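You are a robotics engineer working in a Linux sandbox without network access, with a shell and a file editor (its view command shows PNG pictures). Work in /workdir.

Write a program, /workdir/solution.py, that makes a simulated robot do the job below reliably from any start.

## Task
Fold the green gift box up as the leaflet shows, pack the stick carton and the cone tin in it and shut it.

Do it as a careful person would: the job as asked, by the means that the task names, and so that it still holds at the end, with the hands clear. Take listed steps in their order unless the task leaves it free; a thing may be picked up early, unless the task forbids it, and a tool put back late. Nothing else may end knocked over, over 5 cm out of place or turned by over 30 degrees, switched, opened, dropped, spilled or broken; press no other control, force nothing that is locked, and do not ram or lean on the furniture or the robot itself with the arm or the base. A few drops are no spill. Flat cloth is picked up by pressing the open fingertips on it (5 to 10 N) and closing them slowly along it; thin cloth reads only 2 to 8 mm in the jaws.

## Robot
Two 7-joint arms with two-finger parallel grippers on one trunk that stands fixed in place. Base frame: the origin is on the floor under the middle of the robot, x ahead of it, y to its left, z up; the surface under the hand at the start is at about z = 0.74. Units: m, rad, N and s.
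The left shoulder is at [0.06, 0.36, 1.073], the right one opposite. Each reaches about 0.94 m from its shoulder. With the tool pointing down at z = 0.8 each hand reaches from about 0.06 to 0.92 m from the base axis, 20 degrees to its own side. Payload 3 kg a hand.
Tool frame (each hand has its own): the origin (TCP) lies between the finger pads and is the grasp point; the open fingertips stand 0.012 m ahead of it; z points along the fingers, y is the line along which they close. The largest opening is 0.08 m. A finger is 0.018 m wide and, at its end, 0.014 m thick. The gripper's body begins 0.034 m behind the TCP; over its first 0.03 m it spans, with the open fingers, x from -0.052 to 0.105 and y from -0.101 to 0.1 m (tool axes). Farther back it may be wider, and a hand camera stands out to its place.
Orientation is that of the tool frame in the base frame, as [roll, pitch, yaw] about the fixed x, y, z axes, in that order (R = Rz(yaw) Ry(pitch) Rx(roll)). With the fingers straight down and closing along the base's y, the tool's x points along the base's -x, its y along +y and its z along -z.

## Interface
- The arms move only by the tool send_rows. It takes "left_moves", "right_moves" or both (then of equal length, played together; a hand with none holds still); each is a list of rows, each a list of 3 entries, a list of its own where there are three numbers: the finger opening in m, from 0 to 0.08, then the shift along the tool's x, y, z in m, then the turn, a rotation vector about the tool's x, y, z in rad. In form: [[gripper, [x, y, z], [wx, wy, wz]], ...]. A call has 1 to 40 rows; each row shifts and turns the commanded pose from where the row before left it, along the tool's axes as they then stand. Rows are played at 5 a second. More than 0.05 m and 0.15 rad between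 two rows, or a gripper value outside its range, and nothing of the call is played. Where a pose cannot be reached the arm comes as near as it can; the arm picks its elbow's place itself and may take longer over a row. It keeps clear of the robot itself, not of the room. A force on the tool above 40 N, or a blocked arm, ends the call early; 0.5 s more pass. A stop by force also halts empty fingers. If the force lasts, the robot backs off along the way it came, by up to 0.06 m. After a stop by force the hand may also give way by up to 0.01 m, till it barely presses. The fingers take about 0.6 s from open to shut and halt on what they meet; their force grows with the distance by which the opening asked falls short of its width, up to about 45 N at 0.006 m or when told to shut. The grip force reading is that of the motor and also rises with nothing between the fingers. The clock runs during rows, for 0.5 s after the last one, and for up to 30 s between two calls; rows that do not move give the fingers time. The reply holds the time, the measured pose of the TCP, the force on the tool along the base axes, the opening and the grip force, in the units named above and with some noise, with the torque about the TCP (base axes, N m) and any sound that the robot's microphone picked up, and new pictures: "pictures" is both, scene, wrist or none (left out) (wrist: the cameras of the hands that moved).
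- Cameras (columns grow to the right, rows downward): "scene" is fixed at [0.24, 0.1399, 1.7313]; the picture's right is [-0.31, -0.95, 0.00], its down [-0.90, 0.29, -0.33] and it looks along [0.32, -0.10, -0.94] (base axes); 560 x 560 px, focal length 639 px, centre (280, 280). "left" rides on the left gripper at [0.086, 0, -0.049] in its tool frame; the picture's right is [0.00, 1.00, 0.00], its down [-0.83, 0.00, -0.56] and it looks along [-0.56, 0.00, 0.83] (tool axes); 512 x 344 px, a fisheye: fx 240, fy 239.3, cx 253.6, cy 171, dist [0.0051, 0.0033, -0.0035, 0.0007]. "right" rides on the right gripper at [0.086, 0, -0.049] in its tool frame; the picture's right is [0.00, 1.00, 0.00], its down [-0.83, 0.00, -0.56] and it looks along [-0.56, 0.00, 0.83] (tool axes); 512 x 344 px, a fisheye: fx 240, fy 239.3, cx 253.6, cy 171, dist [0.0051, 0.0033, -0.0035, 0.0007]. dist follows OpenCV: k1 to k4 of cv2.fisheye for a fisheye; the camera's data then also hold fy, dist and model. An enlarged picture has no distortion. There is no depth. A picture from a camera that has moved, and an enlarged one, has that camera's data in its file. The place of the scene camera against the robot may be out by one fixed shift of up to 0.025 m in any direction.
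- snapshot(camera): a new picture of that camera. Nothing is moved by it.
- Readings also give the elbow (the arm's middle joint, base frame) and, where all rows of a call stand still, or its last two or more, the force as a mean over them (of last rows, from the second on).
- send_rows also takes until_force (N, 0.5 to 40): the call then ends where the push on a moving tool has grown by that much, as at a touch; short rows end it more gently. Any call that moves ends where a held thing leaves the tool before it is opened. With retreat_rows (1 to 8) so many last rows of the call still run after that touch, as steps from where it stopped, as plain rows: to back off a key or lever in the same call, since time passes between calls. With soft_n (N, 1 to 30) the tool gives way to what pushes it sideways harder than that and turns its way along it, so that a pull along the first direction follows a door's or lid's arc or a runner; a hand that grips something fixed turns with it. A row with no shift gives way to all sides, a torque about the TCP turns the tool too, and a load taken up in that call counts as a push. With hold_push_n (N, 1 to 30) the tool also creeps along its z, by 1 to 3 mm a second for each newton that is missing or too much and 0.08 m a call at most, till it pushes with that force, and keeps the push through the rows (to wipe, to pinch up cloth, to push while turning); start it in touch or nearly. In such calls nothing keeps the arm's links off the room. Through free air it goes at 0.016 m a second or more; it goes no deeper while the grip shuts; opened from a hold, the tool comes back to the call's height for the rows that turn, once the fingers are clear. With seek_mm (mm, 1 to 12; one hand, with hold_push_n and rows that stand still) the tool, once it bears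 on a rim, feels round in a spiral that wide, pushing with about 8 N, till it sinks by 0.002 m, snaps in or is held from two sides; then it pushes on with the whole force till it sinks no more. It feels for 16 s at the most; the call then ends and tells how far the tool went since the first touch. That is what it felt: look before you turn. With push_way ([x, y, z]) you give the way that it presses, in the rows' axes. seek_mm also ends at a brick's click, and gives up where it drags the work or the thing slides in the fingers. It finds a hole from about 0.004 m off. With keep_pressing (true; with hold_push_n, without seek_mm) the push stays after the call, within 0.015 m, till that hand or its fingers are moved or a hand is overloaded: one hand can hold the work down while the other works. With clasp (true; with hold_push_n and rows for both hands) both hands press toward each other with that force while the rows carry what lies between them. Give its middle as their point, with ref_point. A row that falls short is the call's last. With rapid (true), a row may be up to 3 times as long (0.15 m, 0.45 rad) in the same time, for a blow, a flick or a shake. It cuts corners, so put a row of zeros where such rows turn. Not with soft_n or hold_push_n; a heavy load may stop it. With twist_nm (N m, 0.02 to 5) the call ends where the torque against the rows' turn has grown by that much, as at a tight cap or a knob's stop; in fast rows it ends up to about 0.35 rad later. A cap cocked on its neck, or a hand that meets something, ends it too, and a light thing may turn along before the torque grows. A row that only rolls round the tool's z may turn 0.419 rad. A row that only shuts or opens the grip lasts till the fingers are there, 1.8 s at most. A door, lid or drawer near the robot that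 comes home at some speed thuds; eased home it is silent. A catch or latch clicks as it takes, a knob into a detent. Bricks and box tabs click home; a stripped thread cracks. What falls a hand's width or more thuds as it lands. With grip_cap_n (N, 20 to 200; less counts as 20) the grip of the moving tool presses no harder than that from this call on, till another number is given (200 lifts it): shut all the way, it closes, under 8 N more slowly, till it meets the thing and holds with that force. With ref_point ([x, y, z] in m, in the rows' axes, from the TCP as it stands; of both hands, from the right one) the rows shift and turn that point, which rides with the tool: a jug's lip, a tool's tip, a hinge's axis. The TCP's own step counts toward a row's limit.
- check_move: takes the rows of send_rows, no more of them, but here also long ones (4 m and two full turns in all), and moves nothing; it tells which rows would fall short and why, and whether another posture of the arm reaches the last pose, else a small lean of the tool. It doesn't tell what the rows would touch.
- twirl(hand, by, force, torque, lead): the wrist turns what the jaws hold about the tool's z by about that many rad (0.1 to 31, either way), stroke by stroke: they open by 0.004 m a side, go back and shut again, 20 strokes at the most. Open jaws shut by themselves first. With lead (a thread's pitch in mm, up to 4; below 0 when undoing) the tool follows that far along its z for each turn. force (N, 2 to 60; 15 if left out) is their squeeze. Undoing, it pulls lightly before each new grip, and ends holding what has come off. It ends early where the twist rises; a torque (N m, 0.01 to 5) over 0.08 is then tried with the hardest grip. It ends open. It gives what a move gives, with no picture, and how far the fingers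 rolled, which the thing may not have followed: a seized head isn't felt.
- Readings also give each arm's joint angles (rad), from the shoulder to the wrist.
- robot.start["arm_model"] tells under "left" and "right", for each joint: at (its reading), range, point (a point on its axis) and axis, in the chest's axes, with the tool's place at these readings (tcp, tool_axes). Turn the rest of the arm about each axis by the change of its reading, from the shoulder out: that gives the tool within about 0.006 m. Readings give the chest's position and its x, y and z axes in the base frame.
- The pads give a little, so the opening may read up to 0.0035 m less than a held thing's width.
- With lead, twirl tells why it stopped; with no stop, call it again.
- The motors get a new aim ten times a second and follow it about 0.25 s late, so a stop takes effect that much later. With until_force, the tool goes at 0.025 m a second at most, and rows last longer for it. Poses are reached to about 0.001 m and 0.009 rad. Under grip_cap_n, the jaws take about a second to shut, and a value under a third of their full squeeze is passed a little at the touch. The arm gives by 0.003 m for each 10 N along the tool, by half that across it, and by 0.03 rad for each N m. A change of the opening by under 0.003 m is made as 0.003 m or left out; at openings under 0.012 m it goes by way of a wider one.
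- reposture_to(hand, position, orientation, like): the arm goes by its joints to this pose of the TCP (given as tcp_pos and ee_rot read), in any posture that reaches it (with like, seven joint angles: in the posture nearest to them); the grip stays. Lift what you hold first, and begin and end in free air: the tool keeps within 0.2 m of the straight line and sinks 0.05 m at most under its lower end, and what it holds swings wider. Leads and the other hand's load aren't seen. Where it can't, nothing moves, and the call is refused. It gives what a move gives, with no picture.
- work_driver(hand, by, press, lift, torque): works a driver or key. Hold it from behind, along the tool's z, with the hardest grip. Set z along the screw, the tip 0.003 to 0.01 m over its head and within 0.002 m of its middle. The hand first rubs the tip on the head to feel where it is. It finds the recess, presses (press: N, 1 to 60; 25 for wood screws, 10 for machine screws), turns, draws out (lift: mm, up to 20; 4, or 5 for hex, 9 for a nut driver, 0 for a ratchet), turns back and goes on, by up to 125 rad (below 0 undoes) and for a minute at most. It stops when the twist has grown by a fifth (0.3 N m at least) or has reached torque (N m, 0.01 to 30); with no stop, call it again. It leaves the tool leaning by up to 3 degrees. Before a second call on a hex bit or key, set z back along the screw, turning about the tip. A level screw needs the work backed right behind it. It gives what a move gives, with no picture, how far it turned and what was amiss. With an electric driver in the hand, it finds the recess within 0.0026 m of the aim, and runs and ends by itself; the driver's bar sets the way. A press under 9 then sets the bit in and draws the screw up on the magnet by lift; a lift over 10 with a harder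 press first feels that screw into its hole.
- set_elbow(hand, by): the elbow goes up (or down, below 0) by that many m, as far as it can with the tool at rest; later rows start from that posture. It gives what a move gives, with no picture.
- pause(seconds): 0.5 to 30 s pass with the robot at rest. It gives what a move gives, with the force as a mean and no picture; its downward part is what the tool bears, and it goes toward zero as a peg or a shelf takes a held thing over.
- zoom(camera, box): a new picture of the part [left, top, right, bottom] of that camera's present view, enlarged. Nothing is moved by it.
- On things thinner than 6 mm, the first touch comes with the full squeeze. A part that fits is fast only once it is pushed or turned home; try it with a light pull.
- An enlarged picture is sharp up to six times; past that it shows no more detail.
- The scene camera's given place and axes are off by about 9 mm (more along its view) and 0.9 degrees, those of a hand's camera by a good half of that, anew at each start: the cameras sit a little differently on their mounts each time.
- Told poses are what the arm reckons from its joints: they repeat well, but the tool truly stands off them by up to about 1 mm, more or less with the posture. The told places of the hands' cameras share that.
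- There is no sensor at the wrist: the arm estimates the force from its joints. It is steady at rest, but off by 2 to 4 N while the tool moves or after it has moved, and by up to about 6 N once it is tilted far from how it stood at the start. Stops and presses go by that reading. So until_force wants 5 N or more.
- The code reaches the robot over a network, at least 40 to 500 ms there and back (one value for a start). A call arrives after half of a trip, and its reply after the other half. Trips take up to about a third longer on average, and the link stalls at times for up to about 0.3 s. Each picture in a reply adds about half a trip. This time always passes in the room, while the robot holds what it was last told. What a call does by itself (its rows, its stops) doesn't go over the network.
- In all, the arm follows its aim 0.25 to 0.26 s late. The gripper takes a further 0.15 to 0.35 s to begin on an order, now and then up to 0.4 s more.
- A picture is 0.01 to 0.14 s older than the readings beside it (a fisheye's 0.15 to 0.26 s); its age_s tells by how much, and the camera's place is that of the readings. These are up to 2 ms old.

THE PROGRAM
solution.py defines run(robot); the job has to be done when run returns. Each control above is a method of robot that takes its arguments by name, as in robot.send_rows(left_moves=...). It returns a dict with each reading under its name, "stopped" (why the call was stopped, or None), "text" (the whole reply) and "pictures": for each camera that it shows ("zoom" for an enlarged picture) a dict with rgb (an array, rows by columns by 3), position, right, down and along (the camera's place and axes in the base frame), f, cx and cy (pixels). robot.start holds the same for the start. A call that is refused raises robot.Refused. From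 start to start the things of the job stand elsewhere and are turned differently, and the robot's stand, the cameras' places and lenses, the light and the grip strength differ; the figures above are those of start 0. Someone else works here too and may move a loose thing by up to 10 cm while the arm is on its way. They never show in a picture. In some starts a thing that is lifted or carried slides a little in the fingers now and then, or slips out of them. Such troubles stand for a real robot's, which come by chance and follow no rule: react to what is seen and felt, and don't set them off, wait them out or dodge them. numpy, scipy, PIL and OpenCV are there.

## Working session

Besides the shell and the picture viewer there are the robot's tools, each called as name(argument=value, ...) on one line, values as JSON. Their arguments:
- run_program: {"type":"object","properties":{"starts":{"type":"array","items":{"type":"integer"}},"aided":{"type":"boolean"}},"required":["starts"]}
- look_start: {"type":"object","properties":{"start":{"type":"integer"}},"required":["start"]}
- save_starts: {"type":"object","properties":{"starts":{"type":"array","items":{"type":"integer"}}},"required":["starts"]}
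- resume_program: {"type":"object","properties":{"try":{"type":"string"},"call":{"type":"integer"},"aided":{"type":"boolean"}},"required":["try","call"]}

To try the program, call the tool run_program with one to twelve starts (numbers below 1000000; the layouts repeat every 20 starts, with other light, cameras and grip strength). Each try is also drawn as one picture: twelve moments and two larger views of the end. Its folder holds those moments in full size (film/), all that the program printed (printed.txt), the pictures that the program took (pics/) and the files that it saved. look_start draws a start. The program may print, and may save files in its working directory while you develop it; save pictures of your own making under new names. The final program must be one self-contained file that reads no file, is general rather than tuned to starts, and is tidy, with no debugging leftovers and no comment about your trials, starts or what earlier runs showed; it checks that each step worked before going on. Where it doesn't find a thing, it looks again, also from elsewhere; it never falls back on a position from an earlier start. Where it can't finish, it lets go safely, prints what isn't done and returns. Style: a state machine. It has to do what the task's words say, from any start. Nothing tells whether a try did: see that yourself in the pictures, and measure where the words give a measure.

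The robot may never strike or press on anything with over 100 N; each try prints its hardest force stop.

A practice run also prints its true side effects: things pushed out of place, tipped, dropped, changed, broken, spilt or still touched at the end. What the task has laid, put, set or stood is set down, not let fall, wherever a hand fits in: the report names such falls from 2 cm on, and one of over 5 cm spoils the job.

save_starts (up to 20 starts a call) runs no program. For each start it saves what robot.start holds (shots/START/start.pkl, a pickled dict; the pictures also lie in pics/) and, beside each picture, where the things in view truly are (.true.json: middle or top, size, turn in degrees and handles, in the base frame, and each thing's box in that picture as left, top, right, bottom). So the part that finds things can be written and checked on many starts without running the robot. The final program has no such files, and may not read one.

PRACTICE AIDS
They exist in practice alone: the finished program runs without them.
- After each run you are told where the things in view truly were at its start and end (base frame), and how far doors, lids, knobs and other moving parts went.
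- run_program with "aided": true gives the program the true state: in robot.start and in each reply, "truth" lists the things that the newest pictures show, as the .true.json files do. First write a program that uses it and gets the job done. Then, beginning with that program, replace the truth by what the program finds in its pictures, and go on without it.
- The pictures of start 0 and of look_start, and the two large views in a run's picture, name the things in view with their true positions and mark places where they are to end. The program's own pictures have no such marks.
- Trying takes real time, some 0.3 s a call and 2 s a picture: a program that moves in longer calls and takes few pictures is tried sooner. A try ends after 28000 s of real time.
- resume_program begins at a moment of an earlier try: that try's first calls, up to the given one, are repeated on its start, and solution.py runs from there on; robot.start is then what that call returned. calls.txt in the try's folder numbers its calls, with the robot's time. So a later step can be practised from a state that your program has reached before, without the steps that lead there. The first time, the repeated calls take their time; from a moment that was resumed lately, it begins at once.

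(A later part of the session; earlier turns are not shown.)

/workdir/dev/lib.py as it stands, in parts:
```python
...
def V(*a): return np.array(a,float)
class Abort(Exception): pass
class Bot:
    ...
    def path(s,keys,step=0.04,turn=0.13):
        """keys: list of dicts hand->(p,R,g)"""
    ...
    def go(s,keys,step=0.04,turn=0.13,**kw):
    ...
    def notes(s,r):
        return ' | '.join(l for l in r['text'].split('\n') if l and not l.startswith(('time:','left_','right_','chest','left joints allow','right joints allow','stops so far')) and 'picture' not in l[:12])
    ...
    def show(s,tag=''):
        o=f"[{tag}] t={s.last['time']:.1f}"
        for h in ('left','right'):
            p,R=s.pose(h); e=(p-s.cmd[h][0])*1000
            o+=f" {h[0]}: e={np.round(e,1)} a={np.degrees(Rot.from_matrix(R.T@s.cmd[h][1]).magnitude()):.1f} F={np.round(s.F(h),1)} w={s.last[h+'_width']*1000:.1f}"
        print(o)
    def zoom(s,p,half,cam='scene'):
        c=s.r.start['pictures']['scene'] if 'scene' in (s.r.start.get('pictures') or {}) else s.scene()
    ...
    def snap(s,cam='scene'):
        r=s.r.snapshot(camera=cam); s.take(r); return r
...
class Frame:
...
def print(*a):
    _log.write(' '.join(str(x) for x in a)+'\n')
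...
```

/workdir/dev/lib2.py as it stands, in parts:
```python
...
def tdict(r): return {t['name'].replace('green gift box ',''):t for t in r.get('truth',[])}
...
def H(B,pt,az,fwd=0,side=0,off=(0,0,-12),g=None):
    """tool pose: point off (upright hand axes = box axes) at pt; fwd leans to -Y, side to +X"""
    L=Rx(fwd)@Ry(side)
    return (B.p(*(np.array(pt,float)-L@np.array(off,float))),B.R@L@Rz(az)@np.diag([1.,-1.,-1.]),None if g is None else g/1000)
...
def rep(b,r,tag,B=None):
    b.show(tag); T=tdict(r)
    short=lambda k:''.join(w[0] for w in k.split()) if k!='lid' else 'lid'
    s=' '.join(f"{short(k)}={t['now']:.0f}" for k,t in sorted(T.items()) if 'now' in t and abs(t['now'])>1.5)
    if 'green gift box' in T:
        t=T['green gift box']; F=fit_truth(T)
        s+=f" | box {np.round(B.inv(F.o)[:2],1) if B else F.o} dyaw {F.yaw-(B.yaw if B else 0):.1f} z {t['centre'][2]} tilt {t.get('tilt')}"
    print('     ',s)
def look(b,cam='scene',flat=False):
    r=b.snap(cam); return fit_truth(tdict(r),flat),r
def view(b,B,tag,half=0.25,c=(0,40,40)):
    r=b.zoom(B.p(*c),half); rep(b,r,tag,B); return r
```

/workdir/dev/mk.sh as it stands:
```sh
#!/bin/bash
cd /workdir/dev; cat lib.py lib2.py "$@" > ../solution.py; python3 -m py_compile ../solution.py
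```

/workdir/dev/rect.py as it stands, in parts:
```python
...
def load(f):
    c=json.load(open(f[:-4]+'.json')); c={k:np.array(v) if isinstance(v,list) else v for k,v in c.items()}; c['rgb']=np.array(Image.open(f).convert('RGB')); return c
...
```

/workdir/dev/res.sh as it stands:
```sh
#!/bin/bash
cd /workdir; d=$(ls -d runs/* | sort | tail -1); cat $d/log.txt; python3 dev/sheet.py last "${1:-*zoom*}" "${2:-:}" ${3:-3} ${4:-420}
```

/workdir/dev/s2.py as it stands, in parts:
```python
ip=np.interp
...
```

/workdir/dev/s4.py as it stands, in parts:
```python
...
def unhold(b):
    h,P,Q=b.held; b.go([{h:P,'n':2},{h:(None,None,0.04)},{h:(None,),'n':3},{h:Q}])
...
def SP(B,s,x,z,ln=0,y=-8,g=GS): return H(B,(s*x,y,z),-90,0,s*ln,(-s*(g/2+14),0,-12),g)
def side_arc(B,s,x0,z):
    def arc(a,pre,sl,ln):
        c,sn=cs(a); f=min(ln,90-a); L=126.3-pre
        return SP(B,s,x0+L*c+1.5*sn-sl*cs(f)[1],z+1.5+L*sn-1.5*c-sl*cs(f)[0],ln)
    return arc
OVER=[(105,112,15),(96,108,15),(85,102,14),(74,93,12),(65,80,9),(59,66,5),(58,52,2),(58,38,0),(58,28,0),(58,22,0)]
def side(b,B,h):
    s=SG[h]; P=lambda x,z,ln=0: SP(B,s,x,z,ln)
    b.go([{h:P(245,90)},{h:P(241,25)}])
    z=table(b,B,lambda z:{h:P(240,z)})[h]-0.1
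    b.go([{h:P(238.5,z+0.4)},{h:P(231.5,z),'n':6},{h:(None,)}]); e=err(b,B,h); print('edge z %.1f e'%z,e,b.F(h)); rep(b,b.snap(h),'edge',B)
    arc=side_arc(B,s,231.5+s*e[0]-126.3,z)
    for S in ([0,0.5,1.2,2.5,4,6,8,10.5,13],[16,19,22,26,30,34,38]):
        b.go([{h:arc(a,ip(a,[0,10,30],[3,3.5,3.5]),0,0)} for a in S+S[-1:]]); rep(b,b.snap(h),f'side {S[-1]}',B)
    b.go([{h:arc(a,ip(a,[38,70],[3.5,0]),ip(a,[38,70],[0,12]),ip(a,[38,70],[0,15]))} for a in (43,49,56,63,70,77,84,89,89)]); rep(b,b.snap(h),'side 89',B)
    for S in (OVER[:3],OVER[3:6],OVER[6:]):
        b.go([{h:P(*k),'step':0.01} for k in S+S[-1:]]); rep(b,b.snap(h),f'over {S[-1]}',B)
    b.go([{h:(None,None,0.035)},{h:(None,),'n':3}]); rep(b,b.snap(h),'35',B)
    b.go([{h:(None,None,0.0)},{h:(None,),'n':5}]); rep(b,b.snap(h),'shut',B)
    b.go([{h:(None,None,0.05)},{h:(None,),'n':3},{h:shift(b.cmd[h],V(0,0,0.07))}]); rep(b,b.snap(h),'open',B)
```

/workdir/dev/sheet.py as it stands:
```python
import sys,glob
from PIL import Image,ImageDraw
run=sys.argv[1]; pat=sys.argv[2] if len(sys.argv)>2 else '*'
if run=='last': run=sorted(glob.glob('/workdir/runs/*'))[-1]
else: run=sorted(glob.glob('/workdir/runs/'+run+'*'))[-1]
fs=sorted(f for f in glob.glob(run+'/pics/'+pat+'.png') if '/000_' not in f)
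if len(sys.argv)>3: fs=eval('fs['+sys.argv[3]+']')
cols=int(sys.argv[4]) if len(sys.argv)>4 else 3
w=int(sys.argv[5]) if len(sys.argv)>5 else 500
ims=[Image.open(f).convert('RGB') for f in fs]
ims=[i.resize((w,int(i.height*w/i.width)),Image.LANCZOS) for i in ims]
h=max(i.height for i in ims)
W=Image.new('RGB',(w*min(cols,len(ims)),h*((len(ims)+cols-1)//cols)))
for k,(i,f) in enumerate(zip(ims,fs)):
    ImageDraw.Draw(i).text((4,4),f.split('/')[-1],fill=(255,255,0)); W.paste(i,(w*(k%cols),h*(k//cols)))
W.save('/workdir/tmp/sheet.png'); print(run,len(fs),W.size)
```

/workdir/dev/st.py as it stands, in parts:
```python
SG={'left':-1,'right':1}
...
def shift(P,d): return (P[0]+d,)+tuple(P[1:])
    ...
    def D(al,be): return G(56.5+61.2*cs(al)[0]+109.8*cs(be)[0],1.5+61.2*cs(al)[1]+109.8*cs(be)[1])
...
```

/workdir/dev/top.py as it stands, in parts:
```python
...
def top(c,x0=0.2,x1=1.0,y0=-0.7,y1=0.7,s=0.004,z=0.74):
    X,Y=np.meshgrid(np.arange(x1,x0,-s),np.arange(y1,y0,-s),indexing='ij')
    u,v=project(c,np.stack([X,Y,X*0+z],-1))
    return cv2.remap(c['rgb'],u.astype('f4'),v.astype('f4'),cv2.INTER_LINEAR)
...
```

```bash
cd /workdir/dev && ./res.sh '*right' -12: 4 400
```

```text
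[hold] t=184.3 l: e=[0.  0.4 3.5] a=0.4 F=[ 1.2 -0.4  7.8] w=2.7 r: e=[-0.2  0.   0.1] a=0.1 F=[1.3 1.9 1.5] w=80.0
[held] t=184.3 l: e=[0.  0.4 3.5] a=0.4 F=[ 1.2 -0.4  7.8] w=2.7 r: e=[-0.2  0.   0.1] a=0.1 F=[1.3 1.9 1.5] w=80.0
      bw=75 fw=88 lbe=-6 lfe=-13 rbe=74 rfe=-13 | box [-0.   0.7] dyaw 0.3 z 0.742 tilt 0
[ear -1 40] t=190.6 l: e=[0.5 0.3 3.3] a=0.7 F=[ 2.6 -1.5 11.1] w=2.7 r: e=[-0.1 -0.5 -0.4] a=0.2 F=[-1.5  2.  -0.5] w=0.0
      bw=75 fw=88 lbe=-6 lfe=-13 rbe=74 rfe=27 | box [-0.8  2.7] dyaw 1.5 z 0.742 tilt 0
[ear -1 134] t=193.9 l: e=[0.2 0.4 3.3] a=0.6 F=[ 1.6 -1.   6.7] w=2.7 r: e=[ 0.4 -0.6 -0.3] a=0.3 F=[ 0.8  0.5 -0.5] w=0.0
      bw=75 fw=88 lbe=-6 lfe=-13 rbe=74 rfe=136 | box [-1.   2.1] dyaw 1.1 z 0.742 tilt 0
edge z 0.2 e [2.1005 0.4393 0.5   ] [ 0.5 -7.1  2.5]
[edge] t=207.3 l: e=[-0.2  0.8  3.1] a=0.4 F=[ 0.7  2.  12.1] w=2.7 r: e=[ 0.4 -2.1  0.5] a=0.3 F=[ 0.5 -7.1  2.5] w=62.8
      bw=75 fw=88 lbe=-6 lfe=-13 rfe=77 | box [-0.8  0.9] dyaw 0.4 z 0.742 tilt 0
[side 13] t=210.7 l: e=[-0.2  1.3  3.3] a=0.5 F=[ 0.   3.3 11.3] w=2.7 r: e=[ 0.7 -1.4  0.1] a=0.5 F=[-0.4 -6.4  1.6] w=63.2
      bw=75 fw=88 lbe=-6 lfe=-13 rfe=77 riw=8 row=5 rwt=8 | box [-1.6  0.7] dyaw 0.4 z 0.742 tilt 0
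[side 38] t=213.7 l: e=[-0.3  1.3  3.3] a=0.5 F=[ 0.1  3.  10.9] w=2.7 r: e=[ 1.3 -0.  -0. ] a=0.2 F=[ 0.9 -2.7 -0.3] w=64.0
      bw=75 fw=88 lbe=-6 lfe=-13 rbe=74 rfe=77 riw=14 row=23 rwt=15 | box [-1.6  1.1] dyaw 0.6 z 0.742 tilt 0
[side 89] t=216.9 l: e=[-0.2  0.9  3.3] a=0.4 F=[-0.4  2.8 10.3] w=2.7 r: e=[ 0.3  0.4 -0. ] a=0.4 F=[1.1 0.7 0. ] w=64.4
      bw=75 fw=88 lbe=-6 lfe=-13 rbe=74 rfe=77 riw=-2 row=5 rwt=3 | box [-0.8  1.1] dyaw 0.6 z 0.742 tilt 0
[over (85, 102, 14)] t=219.3 l: e=[-0.2  0.8  3.3] a=0.4 F=[-0.1  2.7  9.8] w=2.7 r: e=[ 0.4  0.5 -0.1] a=0.2 F=[ 1.2 -0.1  1. ] w=64.4
      bw=75 fw=88 lbe=-6 lfe=-13 rbe=74 rfe=77 riw=-2 row=5 rwt=3 | box [-0.8  1.1] dyaw 0.6 z 0.742 tilt 0
[over (59, 66, 5)] t=222.1 l: e=[0.  0.9 3.2] a=0.4 F=[ 0.   2.4 10.7] w=2.7 r: e=[0.3 0.1 0.1] a=0.2 F=[0.1 0.3 0.5] w=64.4
      bw=75 fw=88 lbe=-6 lfe=-13 rbe=74 rfe=77 riw=-2 row=5 rwt=3 | box [-0.8  0.9] dyaw 0.4 z 0.742 tilt 0
[over (58, 22, 0)] t=224.9 l: e=[0.  0.8 3.2] a=0.4 F=[-0.2  2.  10.2] w=2.7 r: e=[ 0.3 -0.4 -0.1] a=0.1 F=[ 0.   2.  -0.8] w=64.4
      bw=75 fw=88 lbe=-6 lfe=-13 rbe=74 rfe=77 riw=-2 row=5 rwt=3 | box [-0.8  0.9] dyaw 0.4 z 0.742 tilt 0
[35] t=227.5 l: e=[0.  0.8 3.2] a=0.4 F=[-0.3  1.4  9.7] w=2.7 r: e=[ 0.2 -0.3  0.1] a=0.1 F=[ 0.1  2.  -0.8] w=35.1
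      bw=75 fw=88 lbe=-6 lfe=-13 rbe=74 rfe=77 riw=-2 row=5 rwt=3 | box [-0.8  0.9] dyaw 0.4 z 0.742 tilt 0
[shut] t=230.5 l: e=[0.  0.7 3.1] a=0.4 F=[ 0.4  2.  10. ] w=2.7 r: e=[ 0.1 -0.5  0.1] a=0.1 F=[-0.2  0.7 -0.9] w=2.7
      bw=75 fw=88 lbe=-6 lfe=-13 rbe=74 rfe=89 riw=-2 row=5 rwt=3 | box [-0.6  0.9] dyaw 0.4 z 0.742 tilt 0
[open] t=233.9 l: e=[0.  0.7 3.1] a=0.4 F=[1.  1.8 8.2] w=2.7 r: e=[ 1.   0.2 -0. ] a=0.4 F=[ 0.6  0.6 -0.1] w=49.9
      bw=75 fw=88 lbe=-6 lfe=-13 rbe=74 rfe=77 riw=-2 row=5 rwt=3 | box [-0.6  1.1] dyaw 0.6 z 0.742 tilt 0
[end] t=242.4 l: e=[-0.7  0.3 -0.5] a=0.3 F=[-1.1  0.4 -2.5] w=39.8 r: e=[-0.1  0.1 -0.3] a=0.2 F=[-0.6  0.1  0.7] w=49.9
      fw=88 lbe=-6 lfe=-13 rbe=74 rfe=77 row=5 rwt=3 | box [-0.6  1.2] dyaw 0.6 z 0.741 tilt 0
/workdir/runs/041_start3 12 (1600, 804)
```

```bash
cd /workdir/dev && python3 - <<'E'
s=open('s4.py').read()
a=s.index("def side(b"); c=s.index("    for S in (OVER[:3]")
s=s[:a]+'''def side(b,B,h):
    s=SG[h]; P=lambda x,z,ln=0: SP(B,s,x,z,ln); o='left' if s>0 else 'right'; Q=(*b.cmd[o],0.0)
    up=lambda d: shift(Q,V(0,0,d/1000))
    b.go([{h:P(250,90)},{h:P(243,15),o:up(21)},{h:P(241,2),'n':3},{h:P(236,2)},{h:P(231.5,2),'n':4},{h:(None,)}]); rep(b,b.snap(h),'edge',B)
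    b.go([{h:P(230,2),o:up(4),'n':4},{o:up(-1),'n':2},{o:(None,)}]); rep(b,b.snap(h),'down',B)
    arc=side_arc(B,s,108.2,0)
    def A(a): return arc(a,ip(a,[5,35,70],[4.5,5,1]),ip(a,[35,70],[9,12]),ip(a,[5,28,50,90],[0,32,32,15]))
    for S in ([5,6,7.5,9,11,13],[16,19,22,26,30,34,38],[43,49,56],[63,70,77,84,89]):
        b.go([{h:A(a)} for a in S+S[-1:]]); rep(b,b.snap(h),f'side {S[-1]}',B)
        if tdict(b.snap()).get('right outer wall',{'now':90})['now']<S[-1]-25: raise Abort()
'''+s[c:]
open('s4.py','w').write(s)
E
cat > e20.py <<'E'
def run(robot):
    b=Bot(robot); B,r=look(b); b.strict=True; b.g['left']=0.0
    p,R=b.cmd['left']; b.cmd['left']=(p-V(0.2,0.4,3.3)/1000,R); b.held=('left',(p,R),(p+V(0,0,0.08),R))
    try:
        side(b,B,'right')
        unhold(b); b.go([{'left':H(B,(-220,-80,150),-135,0,-10),'right':H(B,(260,-40,150),-90)}]); view(b,B,'end',half=0.17)
    except Abort: view(b,B,'abort')
E
./mk.sh st.py s2.py s3.py s4.py e20.py; sed -n 66,80p ../runs/041_start3/calls.txt
```

```text
66 175.6 s send_rows
67 176.0 s snapshot
68 178.4 s send_rows
69 184.3 s send_rows
70 184.7 s snapshot
71 188.5 s send_rows
72 190.6 s send_rows
73 190.9 s snapshot
74 193.9 s send_rows
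75 194.3 s snapshot
76 197.3 s pause
77 199.8 s send_rows
78 202.3 s send_rows
79 204.8 s send_rows
80 207.3 s send_rows
```

resume_program(try="041_start3", call=77, aided=true)

```text
start 3: the program ran to its end; ended at 215 s after 11 calls; force stops 0; side effects: gift mailer front is still touched; gift mailer right inner is still touched; picture: runs/042_start3/film.png
truly, at the start (base frame, m): green gift box middle [0.414, 0.024, 0.741], turned -93.0 degrees; stick carton middle [0.451, 0.382, 0.749], turned -108.0 degrees; green gift box inside top [0.418, 0.023, 0.743], turned -93.0 degrees; cone tin middle [0.603, -0.231, 0.749], turned 101.0 degrees; green gift box right lid wing middle [0.581, -0.104, 0.741], turned to 0.0 degrees (shut 90.0, open 0.0); green gift box right back ear middle [0.493, -0.11, 0.741], turned to 0.0 degrees (shut 90.0, open 0.0); green gift box right outer wall middle [0.407, -0.115, 0.741], turned to 0.0 degrees (shut 90.0, open 0.0); green gift box right wall top middle [0.405, -0.149, 0.741], turned to 0.0 degrees (shut 90.0, open 0.0); green gift box lid middle [0.586, 0.015, 0.741], turned to -0.0 degrees (shut 90.0, open 0.0); green gift box back wall middle [0.501, 0.019, 0.741], turned to -0.0 degrees (shut 90.0, open 0.0); green gift box right inner wall middle [0.404, -0.182, 0.741], turned to 0.0 degrees (shut 90.0, open 0.0); green gift box tuck flap middle [0.668, 0.011, 0.741], turned to -0.0 degrees (shut 90.0, open 0.0); green gift box left lid wing middle [0.593, 0.134, 0.741], turned to 0.0 degrees (shut 90.0, open 0.0); green gift box left back ear middle [0.506, 0.149, 0.741], turned to 0.0 degrees (shut 90.0, open 0.0); leaflet middle [0.818, -0.014, 0.873], turned -94.0 degrees; green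 gift box left inner wall middle [0.424, 0.23, 0.741], turned to 0.0 degrees (shut 90.0, open 0.0)
truly, at the end (base frame, m): green gift box middle [0.382, 0.007, 0.742], turned -90.0 degrees; stick carton middle [0.451, 0.382, 0.749], turned -108.0 degrees; cone tin middle [0.603, -0.231, 0.749], turned 101.0 degrees; green gift box front wall middle [0.325, 0.007, 0.772], turned to 87.9 degrees (shut 90.0, open 0.0); green gift box left front ear middle [0.319, 0.136, 0.771], turned to -13.1 degrees (shut 90.0, open 0.0); green gift box right inner wall middle [0.382, -0.192, 0.773], turned to 10.3 degrees (shut 90.0, open 0.0); green gift box right wall top middle [0.382, -0.165, 0.755], turned to 14.2 degrees (shut 90.0, open 0.0); green gift box left outer wall middle [0.382, 0.146, 0.742], turned to 0.1 degrees (shut 90.0, open 0.0); green gift box right outer wall middle [0.382, -0.132, 0.747], turned to 11.0 degrees (shut 90.0, open 0.0); green gift box back wall middle [0.446, 0.007, 0.771], turned to 75.2 degrees (shut 90.0, open 0.0); green gift box left back ear middle [0.449, 0.136, 0.769], turned to -6.4 degrees (shut 90.0, open 0.0); green gift box right front ear middle [0.349, -0.104, 0.772], turned to 77.1 degrees (shut 90.0, open 0.0); green gift box left inner wall middle [0.382, 0.213, 0.742], turned to 0.7 degrees (shut 90.0, open 0.0); green gift box right back ear middle [0.423, -0.105, 0.776], turned to 73.5 degrees (shut 90.0, open 0.0); green gift box left lid wing middle [0.468, 0.126, 0.854], turned to 0.2 degrees (shut 90.0, open 0.0); green gift box lid middle [0.468, 0.007, 0.854], turned to 0.1 degrees (shut 90.0, open 0.0)
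truly, parts that move: green gift box right lid wing turns from 90 (shut) to 0 (open) degrees: 0 at the start, 0 to 0.1 on the way, 0.1 at the end; green gift box right back ear turns from 90 (shut) to 0 (open) degrees: 0 at the start, 0 to 73.5 on the way, 73.5 at the end; green gift box right outer wall turns from 90 (shut) to 0 (open) degrees: 0 at the start, 0 to 11.4 on the way, 11 at the end; green gift box right wall top turns from 90 (shut) to 0 (open) degrees: 0 at the start, 0 to 16.1 on the way, 14.2 at the end; green gift box lid turns from 90 (shut) to 0 (open) degrees: -0 at the start, -0 to 0.1 on the way, 0.1 at the end; green gift box back wall turns from 90 (shut) to 0 (open) degrees: -0 at the start, -0 to 75.4 on the way, 75.2 at the end; green gift box right inner wall turns from 90 (shut) to 0 (open) degrees: 0 at the start, 0 to 12.2 on the way, 10.3 at the end; green gift box tuck flap turns from 90 (shut) to 0 (open) degrees: -0 at the start, -0 to 0.2 on the way, 0.2 at the end
```

```bash
cd /workdir/dev && ./res.sh '*right' -12: 4 400
```

```text
[edge] t=204.7 l: e=[ 0.5  1.6 -0.5] a=0.5 F=[-0.4  5.2 -0.9] w=2.7 r: e=[ 1.3 -1.5  0.5] a=0.6 F=[ 1.1 -6.4  0.1] w=63.2
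      bw=75 fw=80 lbe=-6 lfe=-13 rbe=74 rfe=77 | box [-1.2 -0.8] dyaw 0.0 z 0.75 tilt 8
[down] t=207.5 l: e=[-0.2  2.1  4.2] a=0.1 F=[-0.6  4.9 15.7] w=2.7 r: e=[ 0.9 -1.6 -0.2] a=0.6 F=[ 0.6 -5.6 -0.8] w=63.2
      bw=75 fw=88 lbe=-6 lfe=-13 rbe=74 rfe=77 riw=2 row=2 rwt=2 | box [-1.2 -0.6] dyaw 0.0 z 0.742 tilt 0
[side 13] t=210.3 l: e=[-0.3  2.1  4.2] a=0.1 F=[-0.4  4.9 16. ] w=2.7 r: e=[ 0.7 -1.6  0.2] a=0.2 F=[ 0.9 -5.   1.1] w=63.2
      bw=75 fw=88 lbe=-6 lfe=-13 rbe=74 rfe=77 riw=9 row=3 rwt=9 | box [-1.2 -0.6] dyaw 0.0 z 0.742 tilt 0
NOTE the right forearm leant on something, up to 72 N | hardest press of base, trunk or arm so far: 69 N | stopped in row 5 (right hand): the arm was blocked (forearm on something outside); the commanded pose is now the measured one
[ABORT] t=214.0 l: e=[-0.3  3.   4.2] a=0.2 F=[ 0.3  2.5 -1.1] w=2.7 r: e=[0. 0. 0.] a=0.0 F=[ 2.3 -0.1  0.7] w=64.0
[abort] t=214.0 l: e=[-0.3  3.   4.2] a=0.2 F=[ 0.3  2.5 -1.1] w=2.7 r: e=[0. 0. 0.] a=0.0 F=[ 2.3 -0.1  0.7] w=64.0
      bw=75 fw=88 lbe=-6 lfe=-13 rbe=74 rfe=77 riw=10 row=11 rwt=14 | box [-2.  -0.6] dyaw 0.0 z 0.742 tilt 0
/workdir/runs/042_start3 3 (1200, 268)
```

```bash
cd /workdir && ls runs/042_start3/film runs/042_start3/pics | tail -30; python3 -c "
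from PIL import Image
im=Image.open('runs/042_start3/film.png'); print(im.size)"
```

```text
runs/042_start3/film:
00_174s.png
01_184s.png
02_184s.png
03_194s.png
04_194s.png
05_200s.png
06_200s.png
07_211s.png
08_211s.png
09_214s.png
10_214s.png
11_215s.png

runs/042_start3/pics:
105_scene.json
105_scene.png
107_right.json
107_right.png
109_right.json
109_right.png
111_right.json
111_right.png
112_scene.json
112_scene.png
114_scene.json
114_scene.png
115_zoom.json
115_zoom.png
(1280, 1000)
```

View /workdir/runs/042_start3/film.png

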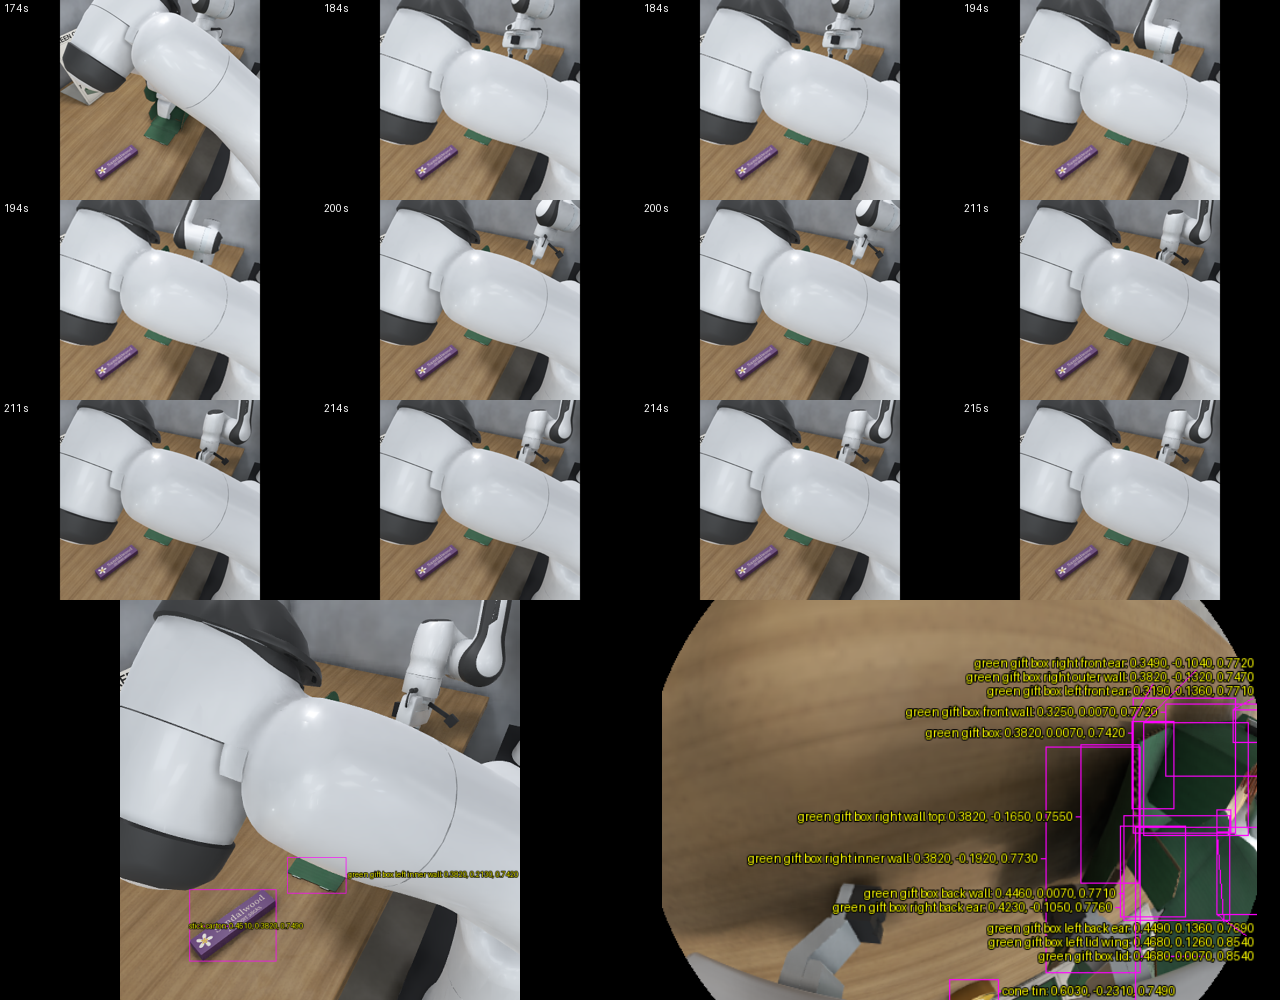

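```bash
cd /workdir && ls shots/3/pics; python3 -c "
from PIL import Image
import glob
W=Image.new('RGB',(1600,900))
for i,s in enumerate((3,0,7,12)):
    for j,c in enumerate(('scene','right')):
        im=Image.open(glob.glob(f'shots/{s}/pics/*{c}.png')[0]); im=im.resize((400,int(400*im.height/im.width))); W.paste(im,(400*i,0 if j==0 else 400))
im=Image.open('runs/042_start3/pics/114_scene.png').resize((230,230)); W.paste(im,(0,670))
W.save('tmp/sheet.png')"; cat runs/042_start3/printed.txt | tail -20
```

```text
000_left.json
000_left.png
000_left.true.json
000_right.json
000_right.png
000_right.true.json
000_scene.json
000_scene.png
000_scene.true.json
```

View /workdir/tmp/sheet.png

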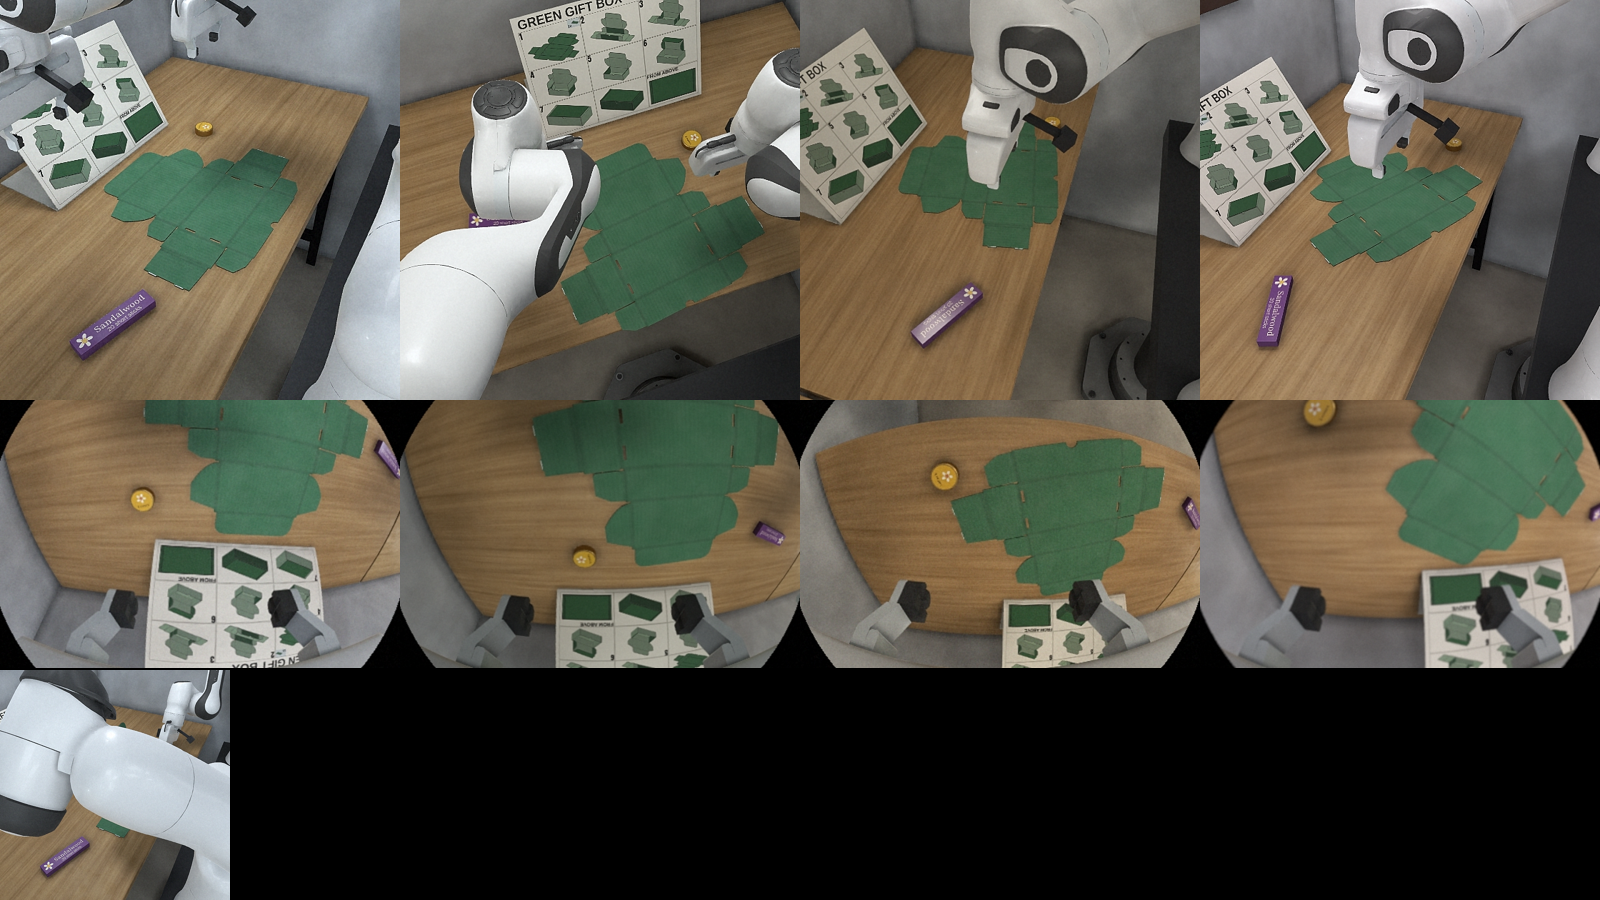

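```bash
cd /workdir/dev && cat top.py | head -50
```

```text
import pickle,numpy as np,cv2
from PIL import Image,ImageDraw
def project(c,P):
    d=P-c['position']; x,y,z=d@c['right'],d@c['down'],d@c['along']
    if c.get('model')=='fisheye':
        r=np.hypot(x,y)+1e-12; t=np.arctan2(r,z); k=c['dist']; td=t*(1+k[0]*t**2+k[1]*t**4+k[2]*t**6+k[3]*t**8)
        return c['cx']+c['f']*td*x/r, c['cy']+c['fy']*td*y/r
    return c['cx']+c['f']*x/z, c['cy']+c['f']*y/z
def top(c,x0=0.2,x1=1.0,y0=-0.7,y1=0.7,s=0.004,z=0.74):
    X,Y=np.meshgrid(np.arange(x1,x0,-s),np.arange(y1,y0,-s),indexing='ij')
    u,v=project(c,np.stack([X,Y,X*0+z],-1))
    return cv2.remap(c['rgb'],u.astype('f4'),v.astype('f4'),cv2.INTER_LINEAR)
if __name__=='__main__':
    W=Image.new('RGB',(350*4,200*5))
    for i in range(20):
        d=pickle.load(open(f'shots/{i}/start.pkl','rb'))
        im=Image.fromarray(top(d['pictures']['scene'])); D=ImageDraw.Draw(im)
        for x in (0.3,0.4,0.7): D.line([(0,(1-x)/0.004),(350,(1-x)/0.004)],fill=(255,255,0) if x!=0.4 else (0,255,255))
        D.line([(175,0),(175,200)],fill=(255,255,0)); D.text((3,3),str(i),fill=(255,0,0))
        W.paste(im,(350*(i%4),200*(i//4)))
    W.save('tmp/tops.png')
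```

```bash
cd /workdir && cat > dev/top2.py <<'E'
import sys; sys.path.insert(0,'/workdir/dev')
from top import *
W=Image.new('RGB',(320*5,230*4)); s=0.006
for i in range(20):
    d=pickle.load(open(f'shots/{i}/start.pkl','rb'))
    a=top(d['pictures']['right'],0,1.38,-1.0,0.92,s); c=top(d['pictures']['left'],0,1.38,-1.0,0.92,s); n=min(a.shape[1],c.shape[1]); a[:,:150]=c[:,:150]
    im=Image.fromarray(a); D=ImageDraw.Draw(im)
    for y in (-0.6,-0.7,-0.8,0.7): D.line([((0.92-y)/s,0),((0.92-y)/s,230)],fill=(255,255,0) if y!=-0.7 else (0,255,255))
    for x in (0.9,1.0): D.line([(0,(1.38-x)/s),(320,(1.38-x)/s)],fill=(255,255,0))
    D.text((3,3),str(i),fill=(255,0,0)); W.paste(im,(320*(i%5),230*(i//5)))
W.save('tmp/sheet.png')
E
python3 dev/top2.py
```

```text
(no output)
```

View /workdir/tmp/sheet.png

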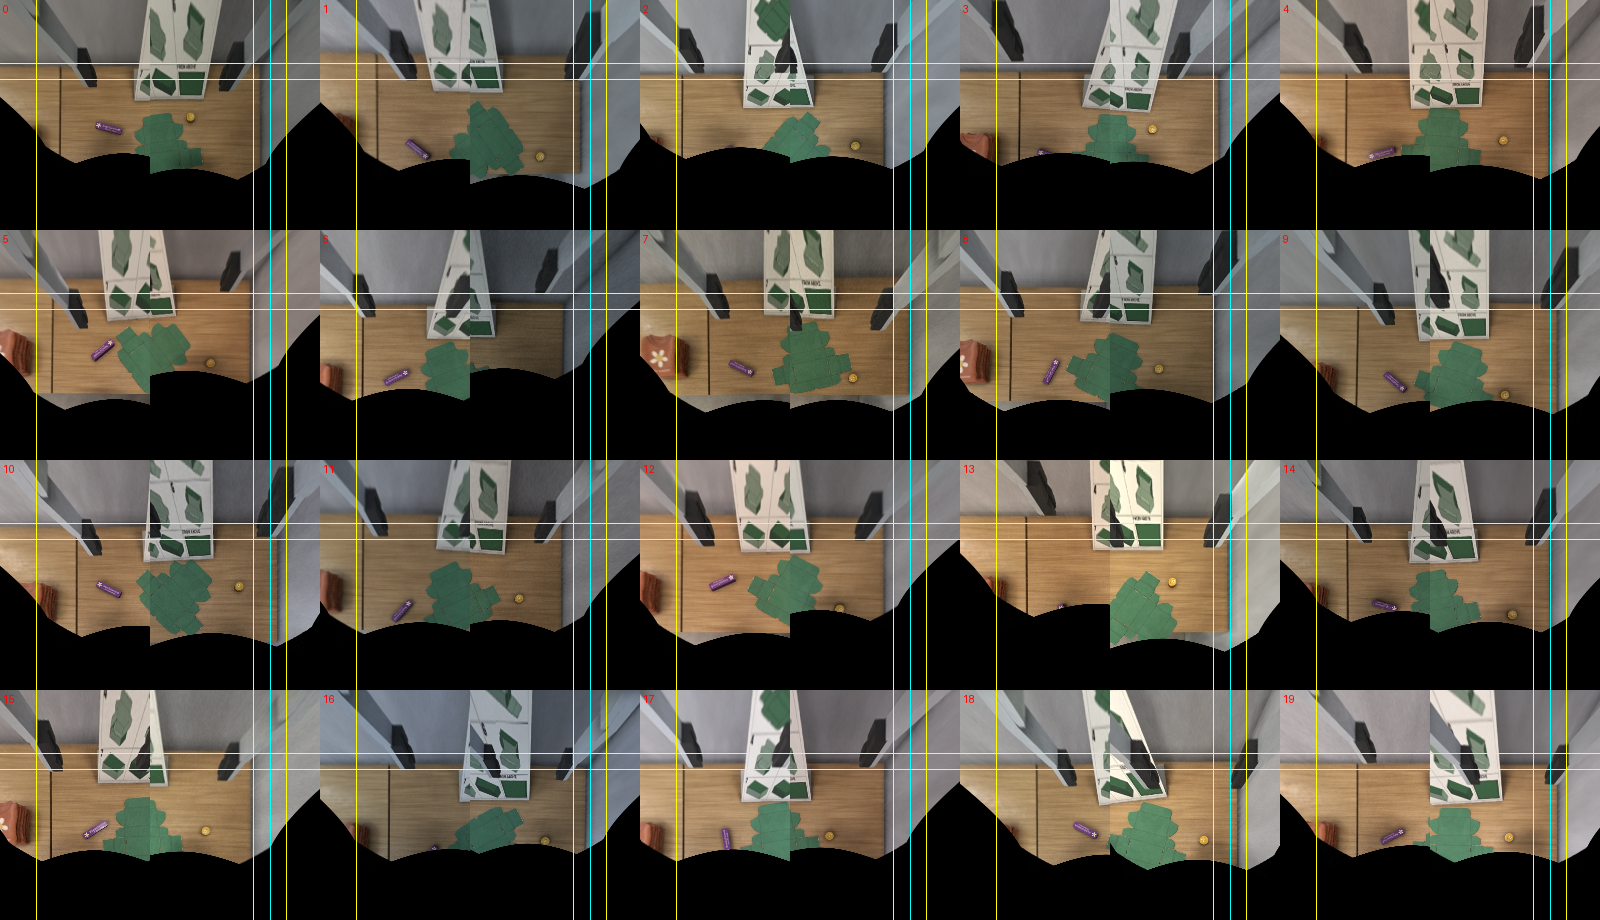

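```bash
cd /workdir/dev && python3 - <<'E'
s=open('lib.py').read()
s=s.replace("""w={s.last[h+'_width']*1000:.1f}"
""","""w={s.last[h+'_width']*1000:.1f}"
        o+=f" ey={s.last['right_elbow'][1]:.2f}"
""")
open('lib.py','w').write(s)
E
cat > e21.py <<'E'
def J(b,t,h='right'): print(t,np.round(b.last[h+'_elbow'],3),np.round(b.last[h+'_joint angles'],2))
def run(robot):
    b=Bot(robot); B=Frame((0.385,0.1),-90); J(b,'start')
    b.go({'left':H(B,(-300,0,250),-90),'right':H(B,(200,0,200),-90)}); J(b,'0')
    for ln in (10,20): b.go({'right':H(B,(200,0,200),-90,0,ln)}); J(b,ln)
    b.last=robot.pause(seconds=2); J(b,'pause')
    b.go([{'right':(None,),'n':10}]); J(b,'still')
    b.last=robot.set_elbow(hand='right',by=0.1); J(b,'up'); print(b.notes(b.last)); b.show()
    b.go([{'right':(None,),'n':10}]); J(b,'still')
    b.go({'right':H(B,(200,0,200),-90,0,30)}); J(b,30)
    b.go({'right':H(B,(200,0,200),-90,0,0)}); J(b,0)
    b.go({'right':H(B,(200,0,200),-90,0,-20)}); J(b,-20)
    b.go({'right':H(B,(200,0,200),-90,0,0)}); J(b,0)
    b.go({'right':H(B,(200,0,200),0,0,0)}); J(b,'az0')
    b.go({'right':H(B,(200,0,200),0,0,20)}); J(b,'az0 20')
    b.go({'right':H(B,(100,0,200),0,0,20)}); J(b,'az0 20 x100')
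    b.go({'right':H(B,(100,0,200),-45,0,35)}); J(b,'az-45 35 x100')
    b.go({'right':H(B,(200,0,200),-90,0,0)}); J(b,0)
E
./mk.sh st.py s2.py e21.py
```

```text
(no output)
```

run_program(starts=[10], aided=true)

```text
start 10: the program ran to its end; ended at 31 s after 16 calls; force stops 0; side effects: none; picture: runs/043_start10/film.png
truly, at the start (base frame, m): green gift box middle [0.526, -0.097, 0.741], turned -135.0 degrees; stick carton middle [0.601, 0.264, 0.749], turned -117.0 degrees; green gift box inside top [0.529, -0.1, 0.743], turned -135.0 degrees; cone tin middle [0.615, -0.505, 0.749], turned -34.0 degrees; green gift box left front ear middle [0.557, 0.056, 0.741], turned to -0.0 degrees (shut 90.0, open 0.0); green gift box front wall middle [0.465, -0.036, 0.741], turned to 0.0 degrees (shut 90.0, open 0.0); green gift box left outer wall middle [0.624, 0.002, 0.741], turned to -0.0 degrees (shut 90.0, open 0.0); green gift box left wall top middle [0.648, 0.026, 0.741], turned to -0.0 degrees (shut 90.0, open 0.0); green gift box left inner wall middle [0.671, 0.05, 0.741], turned to -0.0 degrees (shut 90.0, open 0.0); green gift box right lid wing middle [0.565, -0.304, 0.742], turned to 0.0 degrees (shut 90.0, open 0.0); green gift box right back ear middle [0.495, -0.249, 0.742], turned to -0.0 degrees (shut 90.0, open 0.0); green gift box right inner wall middle [0.381, -0.243, 0.741], turned to -0.0 degrees (shut 90.0, open 0.0); green gift box left back ear middle [0.679, -0.065, 0.742], turned to 0.0 degrees (shut 90.0, open 0.0); green gift box right wall top middle [0.404, -0.219, 0.741], turned to -0.0 degrees (shut 90.0, open 0.0); green gift box right outer wall middle [0.428, -0.195, 0.741], turned to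 -0.0 degrees (shut 90.0, open 0.0); green gift box right front ear middle [0.374, -0.129, 0.741], turned to -0.0 degrees (shut 90.0, open 0.0)
truly, at the end (base frame, m): green gift box middle [0.526, -0.097, 0.741], turned -135.0 degrees; stick carton middle [0.601, 0.264, 0.749], turned -117.0 degrees; green gift box inside top [0.529, -0.1, 0.743], turned -135.0 degrees; cone tin middle [0.615, -0.505, 0.749], turned -34.0 degrees; green gift box right front ear middle [0.374, -0.129, 0.741], turned to -0.0 degrees (shut 90.0, open 0.0); green gift box front wall middle [0.465, -0.036, 0.741], turned to 0.0 degrees (shut 90.0, open 0.0); green gift box right outer wall middle [0.428, -0.195, 0.741], turned to -0.0 degrees (shut 90.0, open 0.0); green gift box right wall top middle [0.404, -0.219, 0.741], turned to -0.0 degrees (shut 90.0, open 0.0); green gift box right inner wall middle [0.381, -0.243, 0.741], turned to -0.0 degrees (shut 90.0, open 0.0); green gift box right back ear middle [0.495, -0.249, 0.742], turned to -0.0 degrees (shut 90.0, open 0.0); green gift box back wall middle [0.588, -0.158, 0.742], turned to 0.0 degrees (shut 90.0, open 0.0); green gift box left front ear middle [0.557, 0.056, 0.741], turned to -0.0 degrees (shut 90.0, open 0.0); green gift box left outer wall middle [0.624, 0.002, 0.741], turned to -0.0 degrees (shut 90.0, open 0.0); green gift box right lid wing middle [0.565, -0.304, 0.742], turned to 0.0 degrees (shut 90.0, open 0.0); green gift box lid middle [0.649, -0.218, 0.742], turned to -0.0 degrees (shut 90.0, open 0.0); green gift box left wall top middle [0.648, 0.026, 0.741], turned to -0.0 degrees (shut 90.0, open 0.0)
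truly, parts that move: green gift box left front ear turns from 90 (shut) to 0 (open) degrees: -0 at the start, -0 to -0 on the way, -0 at the end; green gift box front wall turns from 90 (shut) to 0 (open) degrees: 0 at the start, 0 to 0 on the way, 0 at the end; green gift box left outer wall turns from 90 (shut) to 0 (open) degrees: -0 at the start, -0 to -0 on the way, -0 at the end; green gift box left wall top turns from 90 (shut) to 0 (open) degrees: -0 at the start, -0 to -0 on the way, -0 at the end; green gift box left inner wall turns from 90 (shut) to 0 (open) degrees: -0 at the start, -0 to -0 on the way, -0 at the end; green gift box right lid wing turns from 90 (shut) to 0 (open) degrees: 0 at the start, 0 to 0 on the way, 0 at the end; green gift box right back ear turns from 90 (shut) to 0 (open) degrees: -0 at the start, -0 to -0 on the way, -0 at the end; green gift box right inner wall turns from 90 (shut) to 0 (open) degrees: -0 at the start, -0 to -0 on the way, -0 at the end
```

```bash
cd /workdir && cat $(ls -d runs/* | tail -1)/log.txt
```

```text
start [ 0.012 -0.36   1.396] [ 0.01 -0.4   0.    2.5   0.    1.05  0.02]
0 [ 0.056 -0.326  1.398] [ 0.26 -0.22  0.42  2.64  0.14  0.71  0.57]
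10 [ 0.048 -0.336  1.398] [ 0.33 -0.25  0.33  2.71  0.39  0.6   0.35]
20 [ 0.049 -0.345  1.399] [ 0.43 -0.26  0.22  2.75  0.7   0.54  0.06]
pause [ 0.049 -0.345  1.399] [ 0.43 -0.26  0.22  2.75  0.69  0.54  0.07]
still [ 0.049 -0.345  1.399] [ 0.43 -0.26  0.22  2.75  0.69  0.54  0.07]
up [ 0.049 -0.345  1.399] [ 0.43 -0.26  0.22  2.75  0.69  0.54  0.07]
right hand out of reach, approached as far as the arm can: row 1
[] t=12.2 l: e=[ 0.6 -0.2 -0.3] a=0.0 F=[-1.5 -0.1 -0.1] w=80.0 r: e=[ 0.2  0.6 -0.2] a=0.3 F=[-0.3 -0.2 -0.4] w=80.0 ey=-0.34
still [ 0.049 -0.345  1.399] [ 0.43 -0.26  0.22  2.75  0.69  0.54  0.07]
30 [ 0.053 -0.354  1.399] [ 0.51 -0.26  0.11  2.76  1.01  0.54 -0.25]
0 [ 0.057 -0.326  1.398] [ 0.27 -0.22  0.42  2.64  0.13  0.71  0.58]
-20 [ 0.094 -0.308  1.394] [ 0.22 -0.08  0.55  2.46 -0.25  1.01  0.92]
0 [ 0.056 -0.326  1.398] [ 0.27 -0.22  0.42  2.64  0.14  0.71  0.57]
az0 [ 0.064 -0.337  1.399] [ 0.45 -0.21  0.23  2.64  0.07  0.71 -0.96]
az0 20 [ 0.057 -0.358  1.4  ] [ 0.6  -0.26  0.04  2.76  0.62  0.51 -1.46]
az0 20 x100 [ 0.098 -0.314  1.394] [ 0.67 -0.07  0.15  2.57  0.59  0.45 -1.25]
az-45 35 x100 [ 0.097 -0.316  1.395] [ 0.69 -0.08  0.13  2.59  1.22  0.44 -1.06]
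0 [ 0.059 -0.329  1.398] [ 0.32 -0.21  0.37  2.64  0.11  0.71  0.6 ]
```

```bash
cd /workdir/dev && cat > e21.py <<'E'
def J(b,t,h='right'): print(t,np.round(b.last[h+'_tcp_pos'],3),np.round(b.last[h+'_elbow'],3),np.round(b.last[h+'_joint angles'],2))
def run(robot):
    b=Bot(robot); J(b,'start'); J(b,'L','left')
    b.last=robot.set_elbow(hand='right',by=0.2); J(b,'up'); print(b.notes(b.last)); b.show()
E
./mk.sh st.py s2.py e21.py
```

```text
(no output)
```

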